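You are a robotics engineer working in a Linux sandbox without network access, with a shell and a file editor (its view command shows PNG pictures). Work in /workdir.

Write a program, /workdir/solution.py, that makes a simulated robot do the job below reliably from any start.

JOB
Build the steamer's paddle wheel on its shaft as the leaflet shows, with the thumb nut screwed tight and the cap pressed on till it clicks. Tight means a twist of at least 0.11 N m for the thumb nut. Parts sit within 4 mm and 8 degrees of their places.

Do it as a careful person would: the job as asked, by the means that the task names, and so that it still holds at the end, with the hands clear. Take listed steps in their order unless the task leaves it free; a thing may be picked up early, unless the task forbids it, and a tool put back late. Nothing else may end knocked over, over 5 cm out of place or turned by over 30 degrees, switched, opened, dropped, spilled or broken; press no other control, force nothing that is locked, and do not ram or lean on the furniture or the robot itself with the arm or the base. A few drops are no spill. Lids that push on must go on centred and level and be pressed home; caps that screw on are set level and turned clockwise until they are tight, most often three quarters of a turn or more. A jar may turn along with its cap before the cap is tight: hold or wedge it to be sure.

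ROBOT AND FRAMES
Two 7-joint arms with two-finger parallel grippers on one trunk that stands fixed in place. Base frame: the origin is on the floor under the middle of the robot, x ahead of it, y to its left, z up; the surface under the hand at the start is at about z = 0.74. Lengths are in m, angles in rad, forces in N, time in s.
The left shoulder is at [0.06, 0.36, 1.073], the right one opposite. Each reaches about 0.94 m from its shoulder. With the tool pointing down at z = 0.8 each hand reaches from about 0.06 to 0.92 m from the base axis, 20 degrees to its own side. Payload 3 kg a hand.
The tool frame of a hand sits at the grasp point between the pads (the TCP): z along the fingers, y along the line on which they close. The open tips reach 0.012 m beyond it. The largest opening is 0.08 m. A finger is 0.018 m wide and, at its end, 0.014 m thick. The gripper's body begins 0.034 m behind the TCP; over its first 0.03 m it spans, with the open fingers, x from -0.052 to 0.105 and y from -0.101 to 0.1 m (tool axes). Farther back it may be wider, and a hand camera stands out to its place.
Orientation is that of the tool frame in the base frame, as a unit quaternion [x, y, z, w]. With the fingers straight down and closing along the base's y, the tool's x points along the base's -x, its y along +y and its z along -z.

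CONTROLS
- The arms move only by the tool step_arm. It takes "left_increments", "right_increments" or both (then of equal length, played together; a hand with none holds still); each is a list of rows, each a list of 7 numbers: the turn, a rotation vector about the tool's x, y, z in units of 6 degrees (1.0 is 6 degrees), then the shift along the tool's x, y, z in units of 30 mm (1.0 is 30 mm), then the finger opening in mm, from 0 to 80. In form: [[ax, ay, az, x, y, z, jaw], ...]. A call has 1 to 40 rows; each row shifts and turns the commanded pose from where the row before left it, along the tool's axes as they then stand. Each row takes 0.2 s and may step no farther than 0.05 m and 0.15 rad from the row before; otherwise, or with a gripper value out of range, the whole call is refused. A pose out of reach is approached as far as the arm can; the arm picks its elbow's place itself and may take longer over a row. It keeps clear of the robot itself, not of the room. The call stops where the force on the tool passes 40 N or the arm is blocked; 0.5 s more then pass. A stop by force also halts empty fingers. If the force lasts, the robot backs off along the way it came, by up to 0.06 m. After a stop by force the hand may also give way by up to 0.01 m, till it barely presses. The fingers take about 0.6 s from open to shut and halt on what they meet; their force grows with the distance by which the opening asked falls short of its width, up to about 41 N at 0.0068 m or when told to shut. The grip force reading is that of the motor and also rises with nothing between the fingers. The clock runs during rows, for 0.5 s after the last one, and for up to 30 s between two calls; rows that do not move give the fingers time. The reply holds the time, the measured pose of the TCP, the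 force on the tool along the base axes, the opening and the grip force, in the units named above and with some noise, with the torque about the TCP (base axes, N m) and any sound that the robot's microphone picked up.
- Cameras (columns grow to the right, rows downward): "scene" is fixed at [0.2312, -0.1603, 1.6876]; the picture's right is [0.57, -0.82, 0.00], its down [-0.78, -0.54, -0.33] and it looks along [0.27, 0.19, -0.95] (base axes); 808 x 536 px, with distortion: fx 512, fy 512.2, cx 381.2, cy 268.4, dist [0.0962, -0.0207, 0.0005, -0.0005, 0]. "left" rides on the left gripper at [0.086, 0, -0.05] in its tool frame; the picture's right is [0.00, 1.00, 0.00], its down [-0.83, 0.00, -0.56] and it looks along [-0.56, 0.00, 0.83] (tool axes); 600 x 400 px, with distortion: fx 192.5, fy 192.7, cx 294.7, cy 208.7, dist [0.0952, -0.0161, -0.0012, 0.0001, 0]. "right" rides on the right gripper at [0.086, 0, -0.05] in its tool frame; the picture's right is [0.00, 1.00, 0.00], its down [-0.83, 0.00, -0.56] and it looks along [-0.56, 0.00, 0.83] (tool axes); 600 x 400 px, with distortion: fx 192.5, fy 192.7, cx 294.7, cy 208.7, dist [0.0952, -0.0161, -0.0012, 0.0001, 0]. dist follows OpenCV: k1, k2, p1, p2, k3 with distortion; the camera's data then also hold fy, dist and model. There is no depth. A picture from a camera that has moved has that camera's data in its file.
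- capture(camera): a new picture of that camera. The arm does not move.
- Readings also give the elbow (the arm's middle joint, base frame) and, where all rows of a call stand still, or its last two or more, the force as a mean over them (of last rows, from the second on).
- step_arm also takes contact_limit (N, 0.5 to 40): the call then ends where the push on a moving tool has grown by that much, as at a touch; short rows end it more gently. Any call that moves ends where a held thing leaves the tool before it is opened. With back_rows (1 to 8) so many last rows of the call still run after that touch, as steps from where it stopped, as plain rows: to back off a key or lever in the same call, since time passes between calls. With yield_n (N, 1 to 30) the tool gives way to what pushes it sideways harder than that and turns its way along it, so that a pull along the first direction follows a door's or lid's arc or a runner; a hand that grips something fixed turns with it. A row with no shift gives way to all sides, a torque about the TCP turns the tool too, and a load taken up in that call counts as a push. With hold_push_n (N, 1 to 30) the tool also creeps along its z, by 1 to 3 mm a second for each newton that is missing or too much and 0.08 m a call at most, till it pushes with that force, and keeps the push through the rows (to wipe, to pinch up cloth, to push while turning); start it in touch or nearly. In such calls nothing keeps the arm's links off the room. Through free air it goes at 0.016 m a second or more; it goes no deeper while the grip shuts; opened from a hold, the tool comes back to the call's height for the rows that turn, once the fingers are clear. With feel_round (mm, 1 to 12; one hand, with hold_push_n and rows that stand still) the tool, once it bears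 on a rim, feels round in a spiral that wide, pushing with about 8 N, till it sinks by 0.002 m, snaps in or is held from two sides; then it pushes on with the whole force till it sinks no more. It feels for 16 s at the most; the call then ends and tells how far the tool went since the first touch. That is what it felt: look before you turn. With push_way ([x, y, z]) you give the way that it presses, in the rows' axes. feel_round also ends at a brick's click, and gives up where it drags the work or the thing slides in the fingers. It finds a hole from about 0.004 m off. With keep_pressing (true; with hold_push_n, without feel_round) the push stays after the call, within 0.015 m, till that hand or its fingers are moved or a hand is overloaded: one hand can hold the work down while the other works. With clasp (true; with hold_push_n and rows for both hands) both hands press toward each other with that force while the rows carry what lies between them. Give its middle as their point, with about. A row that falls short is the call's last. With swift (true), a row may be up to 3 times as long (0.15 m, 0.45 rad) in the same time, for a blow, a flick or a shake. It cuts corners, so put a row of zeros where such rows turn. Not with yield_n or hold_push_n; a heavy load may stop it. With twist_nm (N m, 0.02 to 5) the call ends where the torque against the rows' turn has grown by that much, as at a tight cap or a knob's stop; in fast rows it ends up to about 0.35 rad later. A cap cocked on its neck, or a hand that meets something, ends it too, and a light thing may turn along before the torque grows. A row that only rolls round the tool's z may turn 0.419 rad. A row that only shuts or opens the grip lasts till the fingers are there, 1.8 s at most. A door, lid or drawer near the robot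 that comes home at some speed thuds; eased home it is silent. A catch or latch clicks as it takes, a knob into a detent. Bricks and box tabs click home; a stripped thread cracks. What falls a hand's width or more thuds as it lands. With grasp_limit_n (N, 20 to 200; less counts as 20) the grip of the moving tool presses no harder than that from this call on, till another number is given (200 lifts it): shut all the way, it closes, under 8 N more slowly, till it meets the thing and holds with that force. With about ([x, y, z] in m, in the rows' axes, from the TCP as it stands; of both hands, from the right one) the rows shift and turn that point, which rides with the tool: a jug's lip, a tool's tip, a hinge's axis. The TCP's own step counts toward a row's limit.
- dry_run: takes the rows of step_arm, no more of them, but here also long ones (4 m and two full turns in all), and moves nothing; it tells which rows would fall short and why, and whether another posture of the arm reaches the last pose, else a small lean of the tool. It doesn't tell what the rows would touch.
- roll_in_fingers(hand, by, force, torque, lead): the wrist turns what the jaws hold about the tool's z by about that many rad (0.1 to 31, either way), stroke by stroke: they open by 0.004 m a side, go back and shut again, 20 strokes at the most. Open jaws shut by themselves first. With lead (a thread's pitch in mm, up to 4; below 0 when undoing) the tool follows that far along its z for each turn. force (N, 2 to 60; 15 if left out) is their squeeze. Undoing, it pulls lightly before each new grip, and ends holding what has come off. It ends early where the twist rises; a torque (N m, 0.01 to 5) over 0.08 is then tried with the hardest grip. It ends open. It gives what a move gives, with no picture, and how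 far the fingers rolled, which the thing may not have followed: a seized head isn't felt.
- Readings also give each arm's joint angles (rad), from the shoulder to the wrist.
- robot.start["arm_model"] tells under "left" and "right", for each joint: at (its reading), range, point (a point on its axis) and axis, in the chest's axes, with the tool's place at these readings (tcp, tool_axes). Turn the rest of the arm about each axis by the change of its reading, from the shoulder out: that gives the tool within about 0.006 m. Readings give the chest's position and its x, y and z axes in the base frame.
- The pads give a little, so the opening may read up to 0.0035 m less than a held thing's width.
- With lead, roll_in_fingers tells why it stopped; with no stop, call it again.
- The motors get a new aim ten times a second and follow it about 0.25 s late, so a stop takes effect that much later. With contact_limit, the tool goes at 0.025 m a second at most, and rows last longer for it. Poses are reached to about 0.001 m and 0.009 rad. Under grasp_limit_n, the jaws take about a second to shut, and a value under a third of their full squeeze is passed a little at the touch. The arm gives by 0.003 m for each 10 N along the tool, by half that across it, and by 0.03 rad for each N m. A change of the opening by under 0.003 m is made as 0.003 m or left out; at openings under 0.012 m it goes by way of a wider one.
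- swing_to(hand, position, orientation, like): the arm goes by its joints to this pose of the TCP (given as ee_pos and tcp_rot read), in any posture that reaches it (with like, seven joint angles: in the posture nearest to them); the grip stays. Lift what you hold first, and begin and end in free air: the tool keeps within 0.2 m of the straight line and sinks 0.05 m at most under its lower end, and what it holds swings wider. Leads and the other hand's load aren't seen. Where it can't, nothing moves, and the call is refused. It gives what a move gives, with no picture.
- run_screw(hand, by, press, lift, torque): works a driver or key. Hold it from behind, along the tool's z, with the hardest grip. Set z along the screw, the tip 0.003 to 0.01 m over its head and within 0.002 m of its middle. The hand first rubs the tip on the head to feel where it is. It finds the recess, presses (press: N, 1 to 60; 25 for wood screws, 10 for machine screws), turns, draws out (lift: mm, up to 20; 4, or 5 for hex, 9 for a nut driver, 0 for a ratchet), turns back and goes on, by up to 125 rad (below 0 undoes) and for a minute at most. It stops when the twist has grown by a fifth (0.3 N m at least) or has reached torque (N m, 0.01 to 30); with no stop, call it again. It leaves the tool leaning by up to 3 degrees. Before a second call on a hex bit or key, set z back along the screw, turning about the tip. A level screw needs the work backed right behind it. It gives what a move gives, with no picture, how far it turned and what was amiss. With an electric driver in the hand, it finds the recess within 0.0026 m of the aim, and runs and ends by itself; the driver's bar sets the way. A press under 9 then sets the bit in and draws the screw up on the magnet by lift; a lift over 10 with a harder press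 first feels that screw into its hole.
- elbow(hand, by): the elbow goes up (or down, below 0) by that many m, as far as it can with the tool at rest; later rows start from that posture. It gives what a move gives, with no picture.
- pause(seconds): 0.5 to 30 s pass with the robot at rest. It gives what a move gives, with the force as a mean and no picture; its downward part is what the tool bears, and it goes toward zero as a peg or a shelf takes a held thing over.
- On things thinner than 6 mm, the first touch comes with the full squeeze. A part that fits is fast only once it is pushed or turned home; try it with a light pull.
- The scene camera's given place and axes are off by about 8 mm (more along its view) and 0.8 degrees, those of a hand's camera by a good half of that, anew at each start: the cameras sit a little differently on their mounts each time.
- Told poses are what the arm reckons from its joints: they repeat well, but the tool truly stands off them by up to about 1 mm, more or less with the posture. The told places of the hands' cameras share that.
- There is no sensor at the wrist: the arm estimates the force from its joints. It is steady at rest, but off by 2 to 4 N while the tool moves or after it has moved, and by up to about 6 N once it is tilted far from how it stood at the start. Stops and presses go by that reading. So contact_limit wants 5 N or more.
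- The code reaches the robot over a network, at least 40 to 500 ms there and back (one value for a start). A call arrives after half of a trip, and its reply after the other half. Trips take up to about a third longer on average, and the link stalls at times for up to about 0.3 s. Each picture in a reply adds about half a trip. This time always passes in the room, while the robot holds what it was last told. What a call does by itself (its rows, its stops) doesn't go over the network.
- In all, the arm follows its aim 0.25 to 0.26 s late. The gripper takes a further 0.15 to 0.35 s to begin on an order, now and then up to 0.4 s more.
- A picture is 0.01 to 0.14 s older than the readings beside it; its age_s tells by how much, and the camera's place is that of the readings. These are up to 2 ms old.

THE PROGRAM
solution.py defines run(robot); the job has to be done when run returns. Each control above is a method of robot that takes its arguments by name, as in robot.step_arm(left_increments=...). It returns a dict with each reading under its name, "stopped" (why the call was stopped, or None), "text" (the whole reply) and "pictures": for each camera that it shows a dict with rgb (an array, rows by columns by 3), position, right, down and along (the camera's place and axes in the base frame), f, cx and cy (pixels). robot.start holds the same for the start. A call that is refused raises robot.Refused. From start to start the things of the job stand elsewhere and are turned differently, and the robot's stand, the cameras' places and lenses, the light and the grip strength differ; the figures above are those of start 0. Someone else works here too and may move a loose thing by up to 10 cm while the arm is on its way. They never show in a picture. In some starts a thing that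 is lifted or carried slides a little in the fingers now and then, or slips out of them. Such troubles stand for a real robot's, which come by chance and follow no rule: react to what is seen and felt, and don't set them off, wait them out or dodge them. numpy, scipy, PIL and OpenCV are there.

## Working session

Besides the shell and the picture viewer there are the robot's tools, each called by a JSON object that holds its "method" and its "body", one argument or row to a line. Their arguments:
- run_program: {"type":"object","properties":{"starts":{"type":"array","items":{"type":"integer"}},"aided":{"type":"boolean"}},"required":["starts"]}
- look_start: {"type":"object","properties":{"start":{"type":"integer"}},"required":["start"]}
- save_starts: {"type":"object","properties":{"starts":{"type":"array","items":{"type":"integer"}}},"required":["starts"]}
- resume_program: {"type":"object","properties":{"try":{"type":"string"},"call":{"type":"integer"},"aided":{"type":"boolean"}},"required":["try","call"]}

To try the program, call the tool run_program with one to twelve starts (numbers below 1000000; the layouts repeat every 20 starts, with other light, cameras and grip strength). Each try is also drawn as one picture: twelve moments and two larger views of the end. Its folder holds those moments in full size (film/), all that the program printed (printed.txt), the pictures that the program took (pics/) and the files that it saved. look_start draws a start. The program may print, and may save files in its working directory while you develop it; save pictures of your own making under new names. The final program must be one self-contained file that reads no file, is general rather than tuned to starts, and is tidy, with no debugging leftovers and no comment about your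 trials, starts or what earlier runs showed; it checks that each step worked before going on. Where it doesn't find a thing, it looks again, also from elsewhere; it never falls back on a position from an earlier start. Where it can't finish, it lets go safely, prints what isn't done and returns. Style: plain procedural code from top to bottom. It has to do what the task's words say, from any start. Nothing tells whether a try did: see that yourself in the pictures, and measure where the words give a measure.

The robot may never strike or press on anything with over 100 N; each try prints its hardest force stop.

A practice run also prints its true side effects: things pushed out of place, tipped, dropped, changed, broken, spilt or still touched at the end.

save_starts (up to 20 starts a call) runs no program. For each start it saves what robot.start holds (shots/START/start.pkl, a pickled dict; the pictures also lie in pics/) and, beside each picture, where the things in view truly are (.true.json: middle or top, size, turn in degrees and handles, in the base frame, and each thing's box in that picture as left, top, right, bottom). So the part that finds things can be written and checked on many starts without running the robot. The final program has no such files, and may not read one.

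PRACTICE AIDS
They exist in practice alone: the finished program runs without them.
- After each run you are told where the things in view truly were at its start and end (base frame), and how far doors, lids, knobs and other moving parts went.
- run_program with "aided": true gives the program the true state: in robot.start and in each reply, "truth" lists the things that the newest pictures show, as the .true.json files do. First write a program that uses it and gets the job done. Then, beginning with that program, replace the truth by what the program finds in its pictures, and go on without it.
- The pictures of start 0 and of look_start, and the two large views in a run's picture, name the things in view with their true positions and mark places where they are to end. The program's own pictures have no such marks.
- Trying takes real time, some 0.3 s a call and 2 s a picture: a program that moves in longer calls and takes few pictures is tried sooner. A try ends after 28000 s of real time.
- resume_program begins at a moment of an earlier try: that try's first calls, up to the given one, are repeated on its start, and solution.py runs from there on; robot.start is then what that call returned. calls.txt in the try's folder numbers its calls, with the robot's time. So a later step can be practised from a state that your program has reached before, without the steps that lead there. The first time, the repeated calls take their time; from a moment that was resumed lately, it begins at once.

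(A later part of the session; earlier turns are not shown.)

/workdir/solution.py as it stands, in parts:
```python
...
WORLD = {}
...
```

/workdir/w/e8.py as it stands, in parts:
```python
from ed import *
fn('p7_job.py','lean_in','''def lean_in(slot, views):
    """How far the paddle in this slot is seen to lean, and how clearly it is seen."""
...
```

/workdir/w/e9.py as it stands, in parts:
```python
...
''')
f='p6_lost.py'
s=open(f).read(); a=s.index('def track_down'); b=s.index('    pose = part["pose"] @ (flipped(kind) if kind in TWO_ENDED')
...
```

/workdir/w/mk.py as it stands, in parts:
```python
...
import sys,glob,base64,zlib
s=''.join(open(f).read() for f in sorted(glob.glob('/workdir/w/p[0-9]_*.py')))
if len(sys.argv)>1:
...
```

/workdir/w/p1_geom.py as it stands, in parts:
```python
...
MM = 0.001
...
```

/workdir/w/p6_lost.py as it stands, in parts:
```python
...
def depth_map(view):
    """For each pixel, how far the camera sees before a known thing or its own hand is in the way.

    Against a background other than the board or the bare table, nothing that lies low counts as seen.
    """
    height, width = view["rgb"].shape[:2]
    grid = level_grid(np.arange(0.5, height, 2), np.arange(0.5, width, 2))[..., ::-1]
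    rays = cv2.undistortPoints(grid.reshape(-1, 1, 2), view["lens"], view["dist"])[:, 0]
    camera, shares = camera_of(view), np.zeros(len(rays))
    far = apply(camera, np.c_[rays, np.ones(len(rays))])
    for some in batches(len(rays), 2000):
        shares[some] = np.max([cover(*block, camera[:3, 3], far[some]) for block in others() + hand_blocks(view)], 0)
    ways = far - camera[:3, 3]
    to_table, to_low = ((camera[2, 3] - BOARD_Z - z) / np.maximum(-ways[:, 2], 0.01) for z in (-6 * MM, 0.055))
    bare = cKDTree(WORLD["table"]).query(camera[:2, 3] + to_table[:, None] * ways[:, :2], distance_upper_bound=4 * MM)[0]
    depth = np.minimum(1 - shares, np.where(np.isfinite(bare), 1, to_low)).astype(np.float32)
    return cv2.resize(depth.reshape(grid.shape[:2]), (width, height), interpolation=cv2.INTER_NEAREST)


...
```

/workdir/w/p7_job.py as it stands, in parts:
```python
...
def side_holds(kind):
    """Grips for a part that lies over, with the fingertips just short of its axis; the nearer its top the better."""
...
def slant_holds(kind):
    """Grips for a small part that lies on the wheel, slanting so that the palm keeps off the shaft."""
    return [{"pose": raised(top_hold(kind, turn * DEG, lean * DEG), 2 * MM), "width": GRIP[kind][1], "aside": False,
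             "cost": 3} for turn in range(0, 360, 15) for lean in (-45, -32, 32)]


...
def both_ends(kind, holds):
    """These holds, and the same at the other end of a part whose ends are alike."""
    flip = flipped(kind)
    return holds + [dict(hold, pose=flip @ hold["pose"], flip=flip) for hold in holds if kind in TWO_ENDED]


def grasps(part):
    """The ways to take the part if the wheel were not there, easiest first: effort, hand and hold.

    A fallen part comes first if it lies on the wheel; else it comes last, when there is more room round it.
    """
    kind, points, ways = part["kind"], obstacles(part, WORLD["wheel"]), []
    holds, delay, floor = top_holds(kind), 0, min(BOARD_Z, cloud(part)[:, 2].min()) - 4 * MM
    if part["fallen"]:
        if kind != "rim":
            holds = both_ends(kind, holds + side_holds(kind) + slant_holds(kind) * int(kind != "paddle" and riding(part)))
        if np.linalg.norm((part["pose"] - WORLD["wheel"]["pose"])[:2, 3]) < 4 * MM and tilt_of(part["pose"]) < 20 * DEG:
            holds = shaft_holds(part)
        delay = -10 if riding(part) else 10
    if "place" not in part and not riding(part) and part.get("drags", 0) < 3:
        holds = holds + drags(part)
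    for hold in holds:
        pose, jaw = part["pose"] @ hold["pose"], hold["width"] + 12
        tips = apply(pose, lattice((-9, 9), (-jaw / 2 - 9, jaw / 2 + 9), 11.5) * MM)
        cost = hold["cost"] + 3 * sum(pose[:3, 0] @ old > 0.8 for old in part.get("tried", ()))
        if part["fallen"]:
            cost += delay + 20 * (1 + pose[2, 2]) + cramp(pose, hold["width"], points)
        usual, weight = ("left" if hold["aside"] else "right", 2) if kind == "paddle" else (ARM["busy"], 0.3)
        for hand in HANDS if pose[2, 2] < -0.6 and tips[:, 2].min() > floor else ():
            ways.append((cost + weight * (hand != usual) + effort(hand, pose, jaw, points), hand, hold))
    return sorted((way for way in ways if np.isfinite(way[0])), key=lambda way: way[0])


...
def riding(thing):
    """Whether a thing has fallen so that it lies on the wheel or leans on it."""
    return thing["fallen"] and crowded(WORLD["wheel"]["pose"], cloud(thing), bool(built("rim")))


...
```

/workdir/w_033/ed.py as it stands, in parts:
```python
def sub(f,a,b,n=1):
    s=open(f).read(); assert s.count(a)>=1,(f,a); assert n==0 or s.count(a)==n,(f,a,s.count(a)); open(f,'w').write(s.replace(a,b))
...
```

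```bash
cd /workdir/w && cat > /tmp/e.py <<'EOF'
import sys; sys.path.insert(0,'/workdir/w')
from ed import *
sub('p6_lost.py','''    bare = cKDTree(WORLD["table"]).query(camera[:2, 3] + to_table[:, None] * ways[:, :2], distance_upper_bound=4 * MM)[0]
''','''    behind = camera[:2, 3] + to_table[:, None] * ways[:, :2]
    bare = cKDTree(WORLD["table"]).query(behind, distance_upper_bound=4 * MM)[0]
''')
sub('p7_job.py','''        if kind != "rim":
            holds = both_ends(kind, holds + side_holds(kind) + slant_holds(kind) * int(kind != "paddle" and riding(part)))
''','''        if kind != "rim":
            slanting = slant_holds(kind) if kind != "paddle" and riding(part) else []
            holds = both_ends(kind, holds + side_holds(kind) + slanting)
''')
EOF
python3 /tmp/e.py; python3 mk.py; awk 'length>120 {print FILENAME": "FNR": "length}' /workdir/solution.py; cat p1_geom.py p2_fit.py
```

```text
1896 lines
from itertools import product

import cv2
import numpy as np
from scipy.spatial import cKDTree
from scipy.spatial.distance import cdist
from scipy.spatial.transform import Rotation

MM = 0.001
DEG = np.pi / 180


# ---------------------------------------------------------------- poses

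def frame(p=(0, 0, 0), yaw=0.0):
    """An upright pose as a 4 x 4 matrix."""
    pose = np.eye(4)
    pose[:2, :2] = [[np.cos(yaw), -np.sin(yaw)], [np.sin(yaw), np.cos(yaw)]]
    pose[:3, 3] = p
    return pose


def twist(v):
    """The pose that shifts by v[:3] and turns by the rotation vector v[3:]."""
    pose = frame(v[:3])
    pose[:3, :3] = Rotation.from_rotvec(v[3:]).as_matrix()
    return pose


def untwist(pose):
    return np.r_[pose[:3, 3], Rotation.from_matrix(pose[:3, :3]).as_rotvec()]


def inv(pose):
    return np.linalg.inv(pose)


def apply(pose, points):
    return np.asarray(points) @ pose[:3, :3].T + pose[:3, 3]


def raised(pose, height):
    return frame((0, 0, height)) @ pose


def yaw_of(pose):
    return np.arctan2(pose[1, 0], pose[0, 0])


def tilt_of(pose):
    return np.arccos(np.clip(pose[2, 2], -1, 1))


def wrap(angle, period=2 * np.pi):
    return (angle + period / 2) % period - period / 2


def unit(v):
    return v / np.maximum(np.linalg.norm(v, axis=-1, keepdims=True), 1e-12)


# ---------------------------------------------------------------- shapes of the parts (mm)

def loft(*levels, smooth=False):
    """A convex solid through counter-clockwise outlines, each at its height: its face planes and its edges."""
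    rings = [np.c_[outline, np.full(len(outline), z)] * MM for outline, z in levels]
    sides = [unit(np.cross(np.roll(a, -1, 0) - a, b - a)) for a, b in zip(rings, rings[1:])]
    up = np.tile([0, 0, 1.0], (len(rings[0]), 1))
    faces = [-up] + sides + [up]
    planes = [np.c_[side, -(side * ring).sum(1)] for side, ring in zip(sides, rings)]
    edges = []
    for ring, below, above in zip(rings, faces, faces[1:]):
        edges += [(*edge, False) for edge in zip(ring, np.roll(ring, -1, 0), above, below)]
    for a, b, side in zip(rings, rings[1:], sides):
        edges += [(*edge, smooth) for edge in zip(a, b, np.roll(side, 1, 0), side)]
    return {"planes": np.vstack(planes + [[0, 0, 1, -rings[-1][0, 2]], [0, 0, -1, rings[0][0, 2]]]), "edges": edges}


def oblong(x0, x1, y0, y1, yaw=0.0):
    return np.array([[x0, y0], [x1, y0], [x1, y1], [x0, y1]]) @ frame(yaw=yaw)[:2, :2].T


def circle(radius, count=32):
    angles = np.arange(count) * 2 * np.pi / count
    return radius * (1 + 3.3 / count ** 2) * np.c_[np.cos(angles), np.sin(angles)]


def box(x0, x1, y0, y1, z0, z1, yaw=0.0):
    return loft((oblong(x0, x1, y0, y1, yaw), z0), (oblong(x0, x1, y0, y1, yaw), z1))


def drum(radius, z0, z1, bevel=None):
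    """A round solid; bevel gives the radius and height at which a chamfer on top of it ends."""
    levels = [(radius, z0), (radius, z1)] + [bevel] * bool(bevel)
    return loft(*[(circle(r), z) for r, z in levels], smooth=True)


def dome(*levels):
    """A round solid whose outline runs smoothly through these radii and heights, from a sharp foot."""
    solid = loft(*[(circle(r), z) for r, z in levels], smooth=True)
    return dict(solid, edges=[(p, q, n1, n2, q[2] > 0) for p, q, n1, n2, _ in solid["edges"]])


def mouth(outline, z):
    """The edges of a hole in a top face, or at height 0 in the foot."""
    sense = 1 if z else -1
    a, out = np.c_[outline[::sense], np.full(len(outline), z)] * MM, np.array([0.0, 0.0, sense])
    return [(p, q, out, unit(np.cross(out, q - p)), False) for p, q in zip(a, np.roll(a, -1, 0))]


def shape(solids, holes=(), step=1.0):
    """A union of convex solids, with points strung along the edges that are not buried in it."""
    rows = []
    for hole, edges in enumerate(([edge for solid in solids for edge in solid["edges"]], holes)):
        for p, q, n1, n2, smooth in edges:
            count = max(1, round(np.linalg.norm(q - p) / (step * MM)))
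            for t in (np.arange(count) + 0.5) / count:
                rows.append(np.r_[p + t * (q - p), unit(q - p), n1, n2, smooth, hole, np.linalg.norm(q - p) / count])
    rows = np.array(rows)
    planes = np.vstack([solid["planes"] for solid in solids])
    first = np.cumsum([0] + [len(solid["planes"]) for solid in solids[:-1]])
    if len(solids) > 1:
        p, n1, n2, keep = rows[:, :3], rows[:, 6:9], rows[:, 9:12], np.ones(len(rows), bool)
        cos = (n1 * n2).sum(1, keepdims=True)
        for way in (unit(n1 + n2), unit(n1 - cos * n2) - 0.3 * n2, unit(n2 - cos * n1) - 0.3 * n1):
            depth = (p + 5e-5 * way) @ planes[:, :3].T + planes[:, 3]
            keep &= (np.maximum.reduceat(depth, first, 1) >= 0).all(1) | rows[:, 12:14].any(1)
        rows = rows[keep]
    return {"planes": planes, "first": first, "point": rows[:, :3], "along": rows[:, 3:6], "n1": rows[:, 6:9],
            "n2": rows[:, 9:12], "smooth": rows[:, 12] > 0, "hole": rows[:, 13] > 0, "span": rows[:, 14]}


def joined(pieces):
    """One shape out of several, each at its pose."""
    models = []
    for kind, pose in pieces:
        model = dict(SHAPES[kind], point=apply(pose, SHAPES[kind]["point"]), planes=SHAPES[kind]["planes"] @ inv(pose))
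        model.update({key: model[key] @ pose[:3, :3].T for key in ("along", "n1", "n2")})
        model["first"] = model["first"] + sum(len(m["planes"]) for m in models)
        models.append(model)
    return {key: np.concatenate([m[key] for m in models]) for key in models[0]}


def rim_shape():
    solids = [drum(12.5, 0, 18)]
    for yaw in np.arange(8) * np.pi / 4:
        solids += [box(30, 39.8, -6.4, 6.4, 0, 6, yaw), box(56.2, 67, -6.4, 6.4, 0, 6, yaw),
                   box(30, 67, 2.7, 6.4, 0, 6, yaw), box(30, 67, -6.4, -2.7, 0, 6, yaw),
                   box(11, 31, -2.95, 2.95, 0.6, 5.4, yaw),
                   box(57.15, 61.15, -22.5, 22.5, 0.6, 5.4, yaw + np.pi / 8),
                   box(29.45, 33.35, -9, 9, 0.6, 5.4, yaw + np.pi / 8)]
    return shape(solids, mouth(SQUARE_HOLE, 18), 1.5)


def pad_shape():
    """A fingertip's black pad, without the edges that its rubber bumps and the finger break."""
    pad = box(-8.65, 8.65, 0, 9.35, -6.9, 8.4)
    pad["edges"] = [e for e in pad["edges"] if e[0][1] != e[1][1] or (e[0][1] > 0 and e[0][2] != e[1][2])]
    return shape([pad], step=0.5)


SQUARE, SQUARE_HOLE, BORE = oblong(-4.85, 4.85, -4.85, 4.85), oblong(-5.1, 5.1, -5.1, 5.1), circle(4.15)
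TAB, TAB_END = oblong(-8, 8, -2.5, 2.5), oblong(-6.75, 6.75, -1.25, 1.25)
SHAPES = {
    "stand": shape([drum(45, 0, 12.3, (43.3, 14)), drum(12, 14, 26), drum(3.75, 122, 156.2, (3, 157)),
                    loft((SQUARE, 26), (SQUARE, 119.7), (0.78 * SQUARE, 122))]),
    "rim": rim_shape(),
    "paddle": shape([box(-17, 17, -2.5, 2.5, 6, 66), loft((TAB_END, 0), (TAB, 2), (TAB, 70), (TAB_END, 72))]),
    "sleeve": shape([drum(11, 0, 48)], mouth(circle(7.35), 48)),
    "pulley": shape([drum(22.1, 1.8, 2), drum(17, 2, 11), drum(22.1, 11, 11.2, (18, 12))], mouth(SQUARE_HOLE, 12)),
    "collar": shape([drum(11, 0, 10)], mouth(BORE, 10)),
    "nut": shape([drum(7, 0, 4.5), drum(13, 4.5, 13.2, (12.2, 14))], mouth(BORE, 0) + mouth(BORE, 14)),
    "cap": shape([dome((8, 0), (8, 12), (6.4, 14.5), (3.2, 16))], mouth(circle(3.7), 0)),
    "board": shape([box(-150, 150, -310, 310, -6, 0)], step=4),
    "peg": shape([drum(6, 0, 20)]),
    "rack": shape([box(-108, 108, -20, 20, 0, 8)], step=3),
    "pad": pad_shape(),
    "finger": shape([box(-9, 9, 0, 14, -8, 9), loft((oblong(-11, 11, 0, 27), -36), (oblong(-9, 9, 0, 16), 0))],
                    step=3),
    "palm": shape([box(-32, 32, -102, 102, -110, -34)], step=20),
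}
RACK_PLACES = [frame((x, y, 2 * MM), np.pi / 2) for y in (-0.262, -0.19) for x in (-0.08, -0.02, 0.04, 0.1)]
FITTINGS = [("peg", frame((0.1, 0.11, 0))), ("rack", frame((0.01, -0.19, 0))), ("rack", frame((0.01, -0.262, 0)))]
FITTINGS += [("paddle", place) for place in RACK_PLACES]
SHAPES["pads"] = joined([("pad", frame(yaw=turn) @ frame((0, 0.04, 0))) for turn in (0, np.pi)])
SHAPES["kit"] = joined([("board", frame())] + FITTINGS)


# ---------------------------------------------------------------- cameras and the fitting of shapes

EYE = twist([0.086, 0, -0.05, 0, -0.5968, 0]) @ frame(yaw=np.pi / 2)
MOUNT = {}


def make_view(hand, picture, tool=None, gap=0.08):
    """A picture with its camera's told pose, its lens, and the pose of the tool that carries it."""
    told = frame(picture["position"])
    axes = np.array([picture["right"], picture["down"], picture["along"]], float).T
    told[:3, :3] = Rotation.from_matrix(axes).as_matrix()
    rgb = np.asarray(picture["rgb"])
    lens = np.array([[picture["f"], 0, picture["cx"]], [0, picture["fy"], picture["cy"]], [0, 0, 1.0]])
    return {"hand": hand, "told": told, "lens": lens, "dist": np.array(picture["dist"], float), "rgb": rgb,
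            "smooth": cv2.GaussianBlur(rgb.astype(np.float32), (0, 0), 0.5), "tool": tool, "gap": gap,
            "slack": np.eye(4), "bias": np.zeros(2)}


def camera_of(view):
    return view["told"] @ MOUNT.get(view["hand"], np.eye(4)) @ view["slack"]


def project(view, points):
    """Pixels of points that are given in the camera's frame."""
    k1, k2, p1, p2 = view["dist"][:4]
    depth = np.maximum(points[..., 2], 1e-4)
    x, y = points[..., 0] / depth, points[..., 1] / depth
    rr = x * x + y * y
    near = np.minimum(rr, 3.5)
    gain = 1 + k1 * near + k2 * near * near
    u = x * gain + 2 * p1 * x * y + p2 * (near + 2 * x * x)
    v = y * gain + 2 * p2 * x * y + p1 * (near + 2 * y * y)
    lens = view["lens"]
    return np.stack([lens[0, 0] * u + lens[0, 2], lens[1, 1] * v + lens[1, 2]], -1)


def pixels(view, points):
    return project(view, apply(inv(camera_of(view)), points))


def sample(image, uv):
    flat = uv.reshape(-1, 2).astype(np.float32)
    count = len(flat)
    flat = np.vstack([flat, np.zeros((-count % 1024, 2), np.float32)]).reshape(-1, 1024, 2)
    values = cv2.remap(image, flat, None, cv2.INTER_CUBIC, borderMode=cv2.BORDER_REPLICATE)
    return values.reshape(flat.shape[0] * 1024, -1)[:count].reshape(uv.shape[:-1] + (-1,))


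def cover(model, pose, eye, points, margin=-1e-4):
    """For each point, up to what share of its way to the eye the shape, grown by the margin, hides it; else 0."""
    eye, points = apply(inv(pose), eye), apply(inv(pose), points)
    low, high = model["point"].min(0), model["point"].max(0)
    aside = np.linalg.norm(np.cross(unit(points - eye), (low + high) / 2 - eye), axis=1)
    near = aside < np.linalg.norm(high - low) / 2 + 2 * max(margin, 0)
    normals, offsets = model["planes"][:, :3], model["planes"][:, 3] - margin
    at_point = (points[near] @ normals.T + offsets).astype(np.float32)
    at_eye = (normals @ eye + offsets).astype(np.float32)
    with np.errstate(divide="ignore", invalid="ignore"):
        cut = at_point / (at_point - at_eye)
    enter = np.maximum.reduceat(np.where(at_point > 0, np.where(at_eye > 0, 2, cut), 0), model["first"], 1)
    leave = np.minimum.reduceat(np.where((at_eye > 0) & (at_point <= 0), cut, 1), model["first"], 1)
    shares = np.zeros(len(points))
    shares[near] = np.where(enter < leave, leave, 0).max(1)
    return shares


def hand_blocks(view):
    """The fingers and the body of the camera's own hand, as things that hide others."""
    if view["tool"] is None:
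        return []
    half = view["gap"] / 2
    return [(SHAPES["finger"], view["tool"] @ frame(yaw=turn) @ frame((0, half, 0))) for turn in (0, np.pi)] + [
        (SHAPES["palm"], view["tool"])]


def item(kind, pose, free=(5, 5, 0, 0, 0, 0), hand=None):
    """A part at a pose, in the base frame or in a hand's; free tells how well that is known (mm and degrees)."""
    return loosen({"kind": kind, "pose": pose.copy(), "hand": hand, "fallen": False}, *free)


def loosen(thing, *free):
    thing["free"] = np.maximum(np.array(free, float), 1e-4) * np.repeat([MM, DEG], 3)
    return thing


def placed(thing, view):
    if not thing["hand"]:
        return thing["pose"]
    return camera_of(view) @ inv(EYE @ MOUNT.get(view["hand"], np.eye(4))) @ thing["pose"]


def visible_edges(view, things, blocks=(), margin=1.5 * MM, apart=2.0):
    """The edge points of the things that the view shows clear of other edges."""
    camera = camera_of(view)
    eye, back = camera[:3, 3], inv(camera)
    height, width = view["rgb"].shape[:2]
    poses = [placed(t, view) for t in things]
    found = []
    for number, (thing, pose) in enumerate(zip(things, poses)):
        model = SHAPES[thing["kind"]]
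        sight = unit(apply(inv(pose), eye) - model["point"])
        face1, face2 = (model["n1"] * sight).sum(1), (model["n2"] * sight).sum(1)
        outline = (face1 > 0) != (face2 > 0)
        shown = np.where(model["smooth"], outline, (face1 > 0) | (face2 > 0))
        index = np.flatnonzero(np.where(model["hole"], face1 > 0.15, shown))
        local = apply(back @ pose, model["point"][index])
        uv = project(view, local)
        inside = (local[:, 2] > 0.02) & (uv > 8).all(1) & (uv < [width - 9, height - 9]).all(1)
        index = index[inside]
        for other, other_pose in zip(things, poses):
            if len(index):
                index = index[cover(SHAPES[other["kind"]], other_pose, eye, apply(pose, model["point"][index])) == 0]
        for block, block_pose in list(blocks) + hand_blocks(view) * (thing["kind"] != "pads"):
            if len(index):
                index = index[cover(block, block_pose, eye, apply(pose, model["point"][index]), margin) == 0]
        point = model["point"][index]
        uv = project(view, apply(back @ pose, point))
        run = project(view, apply(back @ pose, point + model["along"][index] * model["span"][index, None])) - uv
        found.append((np.full(len(index), number), point, uv, unit(run) @ [[0, 1], [-1, 0]],
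                      np.linalg.norm(run, axis=1), (outline | model["hole"])[index], model["along"][index]))
    owner, point, uv, normal, length, outline, along = (np.concatenate(c) for c in zip(*found))
    keep = np.ones(len(uv), bool)
    if apart and len(uv):
        run = normal @ [[0, -1], [1, 0]] * length[:, None]
        for these, rivals in ((outline, outline), (~outline, slice(None))):
            tree = cKDTree(np.vstack([(uv + share * run)[rivals] for share in (-1 / 3, 0, 1 / 3)]))
            for offset in np.r_[np.arange(1.0, apart + 0.01, 0.5), -np.arange(1.0, apart + 0.01, 0.5)]:
                keep[these] &= tree.query((uv + offset * normal)[these])[0] > 0.5
    return {"owner": owner[keep], "point": point[keep], "uv": uv[keep], "normal": normal[keep],
            "length": np.minimum(length[keep], 2.5), "outline": outline[keep], "along": along[keep]}


def find_edges(view, edges, reach):
    """For each edge point the picture's edge nearby: its pixel, its contrast and its side of brightness."""
    steps = np.arange(-reach - 1, reach + 1.01, 0.5)
    normal = edges["normal"]
    line = edges["uv"][:, None] + steps[:, None] * normal[:, None]
    along = normal @ [[0, -1], [1, 0]]
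    colour = sum(sample(view["smooth"], line + s * along[:, None]) for s in (-0.8, 0, 0.8)) / 3
    change = colour[:, 2:] - colour[:, :-2]
    slope = np.linalg.norm(change, axis=2)
    peak = (slope[:, 1:-1] >= slope[:, :-2]) & (slope[:, 1:-1] > slope[:, 2:])
    liking = peak * slope[:, 1:-1] * np.exp(-(steps[2:-2] / reach) ** 2)
    rows, best = np.arange(len(slope)), liking.argmax(1) + 1
    before, top, after = slope[rows, best - 1], slope[rows, best], slope[rows, best + 1]
    offset = steps[best + 1] + 0.25 * np.clip((after - before) / np.maximum(2 * top - before - after, 1e-6), -1, 1)
    contrast = top * (liking.max(1) > 0)
    return edges["uv"] + offset[:, None] * normal, contrast, np.sign(change[rows, best].sum(1))


def fit(views, things, blocks=(), reaches=(4, 2.5, 1.5, 1.5), mount=None, slack=(0.1, 0.02)):
    """Moves the things till their edges lie on those in the pictures, by robust least squares.

    With mount (mm, degrees) the cameras' seats are adjusted too; slack is each view's own error.
    Blur shifts edges toward their dark or bright side: each view has a bias for standing things and one for held ones.
    Each thing gets a "match", the share of its visible outline that the pictures bear out.
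    """
    hands = sorted({v["hand"] for v in views})
    held = np.array([[bool(t["hand"])] for t in things])
    at_mount = 6 * len(things)
    at_view = at_mount + 6 * len(hands)
    scale = np.repeat([MM, DEG], 3)
    spread = np.concatenate(
        [t["free"] for t in things] + [np.repeat(mount or (1e-4, 1e-4), 3) * scale] * len(hands)
        + [np.r_[np.repeat(slack if len(views) > 1 else (1e-4, 1e-4), 3) * scale, 0.3, 0.5]] * len(views))
    moved = np.concatenate([np.zeros(at_view)] + [np.r_[untwist(v["slack"]), v["bias"]] for v in views])
    for reach in reaches:
        seen = [visible_edges(v, things, blocks, margin=(mount or (1.5,))[0] * MM) for v in views]
        pairs = [(n, v, e, *find_edges(v, e, reach)) for n, (v, e) in enumerate(zip(views, seen)) if len(e["uv"])]
        for _ in range(4):
            system, pull = np.diag(spread ** -2), -moved / spread ** 2
            good, total = np.zeros(len(things)), np.zeros(len(things))
            for number, view, edges, target, contrast, side in pairs:
                back = inv(camera_of(view))
                to_camera = np.array([back @ placed(t, view) for t in things])[edges["owner"]]
                local = np.einsum("nij,nj->ni", to_camera[:, :3, :3], edges["point"]) + to_camera[:, :3, 3]
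                uv, normal = project(view, local), edges["normal"]
                rate = np.stack([((project(view, local + d) - uv) * normal).sum(1) for d in np.eye(3) * 1e-6], 1) / 1e-6
                in_hand = held[edges["owner"]]
                sides = side[:, None] * np.c_[~in_hand, in_hand]
                miss = ((target - uv) * normal).sum(1) - sides @ view["bias"]
                weight = edges["length"] * np.clip((contrast - 2) / 8, 0, 1) / (1 + (miss / (0.25 * reach)) ** 2)
                slopes = np.zeros((len(uv), len(spread)))
                own = np.einsum("nij,ni->nj", to_camera[:, :3, :3], rate)
                columns = 6 * edges["owner"][:, None] + np.arange(6)
                slopes[np.arange(len(uv))[:, None], columns] = np.c_[own, np.cross(edges["point"], own)]
                by_camera = -np.c_[rate, np.cross(local, rate)]
                first = at_mount + 6 * hands.index(view["hand"])
                slopes[:, first:first + 6] = by_camera
                slopes[:, at_view + 8 * number:at_view + 8 * number + 8] = np.c_[by_camera * ~in_hand, sides]
                system += slopes.T @ (slopes * weight[:, None])
                pull += slopes.T @ (weight * miss)
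                outline = edges["length"] * edges["outline"]
                np.add.at(total, edges["owner"], outline)
                np.add.at(good, edges["owner"], outline * np.clip((contrast - 2) / 6, 0, 1) * (np.abs(miss) < 0.7))
            change = spread * np.linalg.solve(system * np.outer(spread, spread), pull * spread)
            moved += change
            for n, thing in enumerate(things):
                thing["pose"] = thing["pose"] @ twist(change[6 * n:6 * n + 6])
            for n, hand in enumerate(hands):
                MOUNT[hand] = MOUNT.get(hand, np.eye(4)) @ twist(change[at_mount + 6 * n:at_mount + 6 * n + 6])
            for n, view in enumerate(views):
                own = change[at_view + 8 * n:at_view + 8 * n + 8]
                view.update(slack=view["slack"] @ twist(own[:6]), bias=view["bias"] + own[6:])
    for n, thing in enumerate(things):
        thing.update(match=good[n] / max(total[n], 1), seen=total[n])


def slopes(image):
    return [cv2.Sobel(image, -1, *way, scale=0.125) for way in ((1, 0), (0, 1))]


def slope_products(view):
    gx, gy = slopes(view["smooth"])
    return np.dstack([(gx * gx).sum(2), (gx * gy).sum(2), (gy * gy).sum(2)])


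def edge_score(xx, xy, yy, nx, ny):
    """From -1 to 1, how well these products of slopes fit an edge with this normal."""
    across = np.sqrt(np.maximum(xx * nx * nx + 2 * xy * nx * ny + yy * ny * ny, 0))
    along = np.sqrt(np.maximum(xx + yy - across ** 2, 0))
    return (across - along) / (across + along + 8)


def lattice(x, y, z):
    return np.stack(np.meshgrid(x, y, z), -1).reshape(-1, 3)


def span(half, step):
    count = int(half / step + 0.5)
    return np.arange(-count, count + 1) * step


def batches(count, size):
    return np.array_split(np.arange(count), count // size + 1)


def search(views, thing, x=(0,), y=(0,), z=(0,), yaw=(0,), blocks=(), within=np.inf, level=False):
    """Tries a grid of shifts (mm) and turns (degrees) and leaves the thing where the pictures' edges agree most.

    Only the edges within so many mm of the thing's axis count, and with level only those that run across it.
    Returns the agreement at each turn and shift.
    """
    shifts = lattice(x, y, z) * MM
    scores = np.zeros((len(yaw), len(shifts)))
    for view in views:
        products = cv2.GaussianBlur(slope_products(view), (0, 0), 0.8)
        for row, turn in enumerate(yaw):
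            turned = dict(thing, pose=thing["pose"] @ frame(yaw=turn * DEG))
            edges = visible_edges(view, [turned], blocks, apart=0)
            pick = np.flatnonzero((np.linalg.norm(edges["point"][:, :2], axis=1) < within * MM)
                                  & (np.abs(edges["along"][:, 2]) < (0.5 if level else 2)))
            if len(pick) < 10:
                continue
            pick = pick[np.unique(np.linspace(0, len(pick) - 1, 350).astype(int))]
            for some in batches(len(shifts), 200):
                points = apply(frame(yaw=turn * DEG), edges["point"][pick]) + shifts[some, None]
                uv = project(view, apply(inv(camera_of(view)) @ placed(thing, view), points))
                each = edge_score(*np.moveaxis(sample(products, uv), -1, 0), *edges["normal"][pick].T)
                scores[row, some] += np.average(each, 1, edges["length"][pick])
    row, column = np.unravel_index(scores.argmax(), scores.shape)
    thing["pose"] = thing["pose"] @ frame(shifts[column], yaw[row] * DEG)
    return scores / len(views)
```

```bash
cd /workdir && rm -rf w_040 && mkdir w_040 && cp w/p?_*.py w_040/
```

```text
(no output)
```

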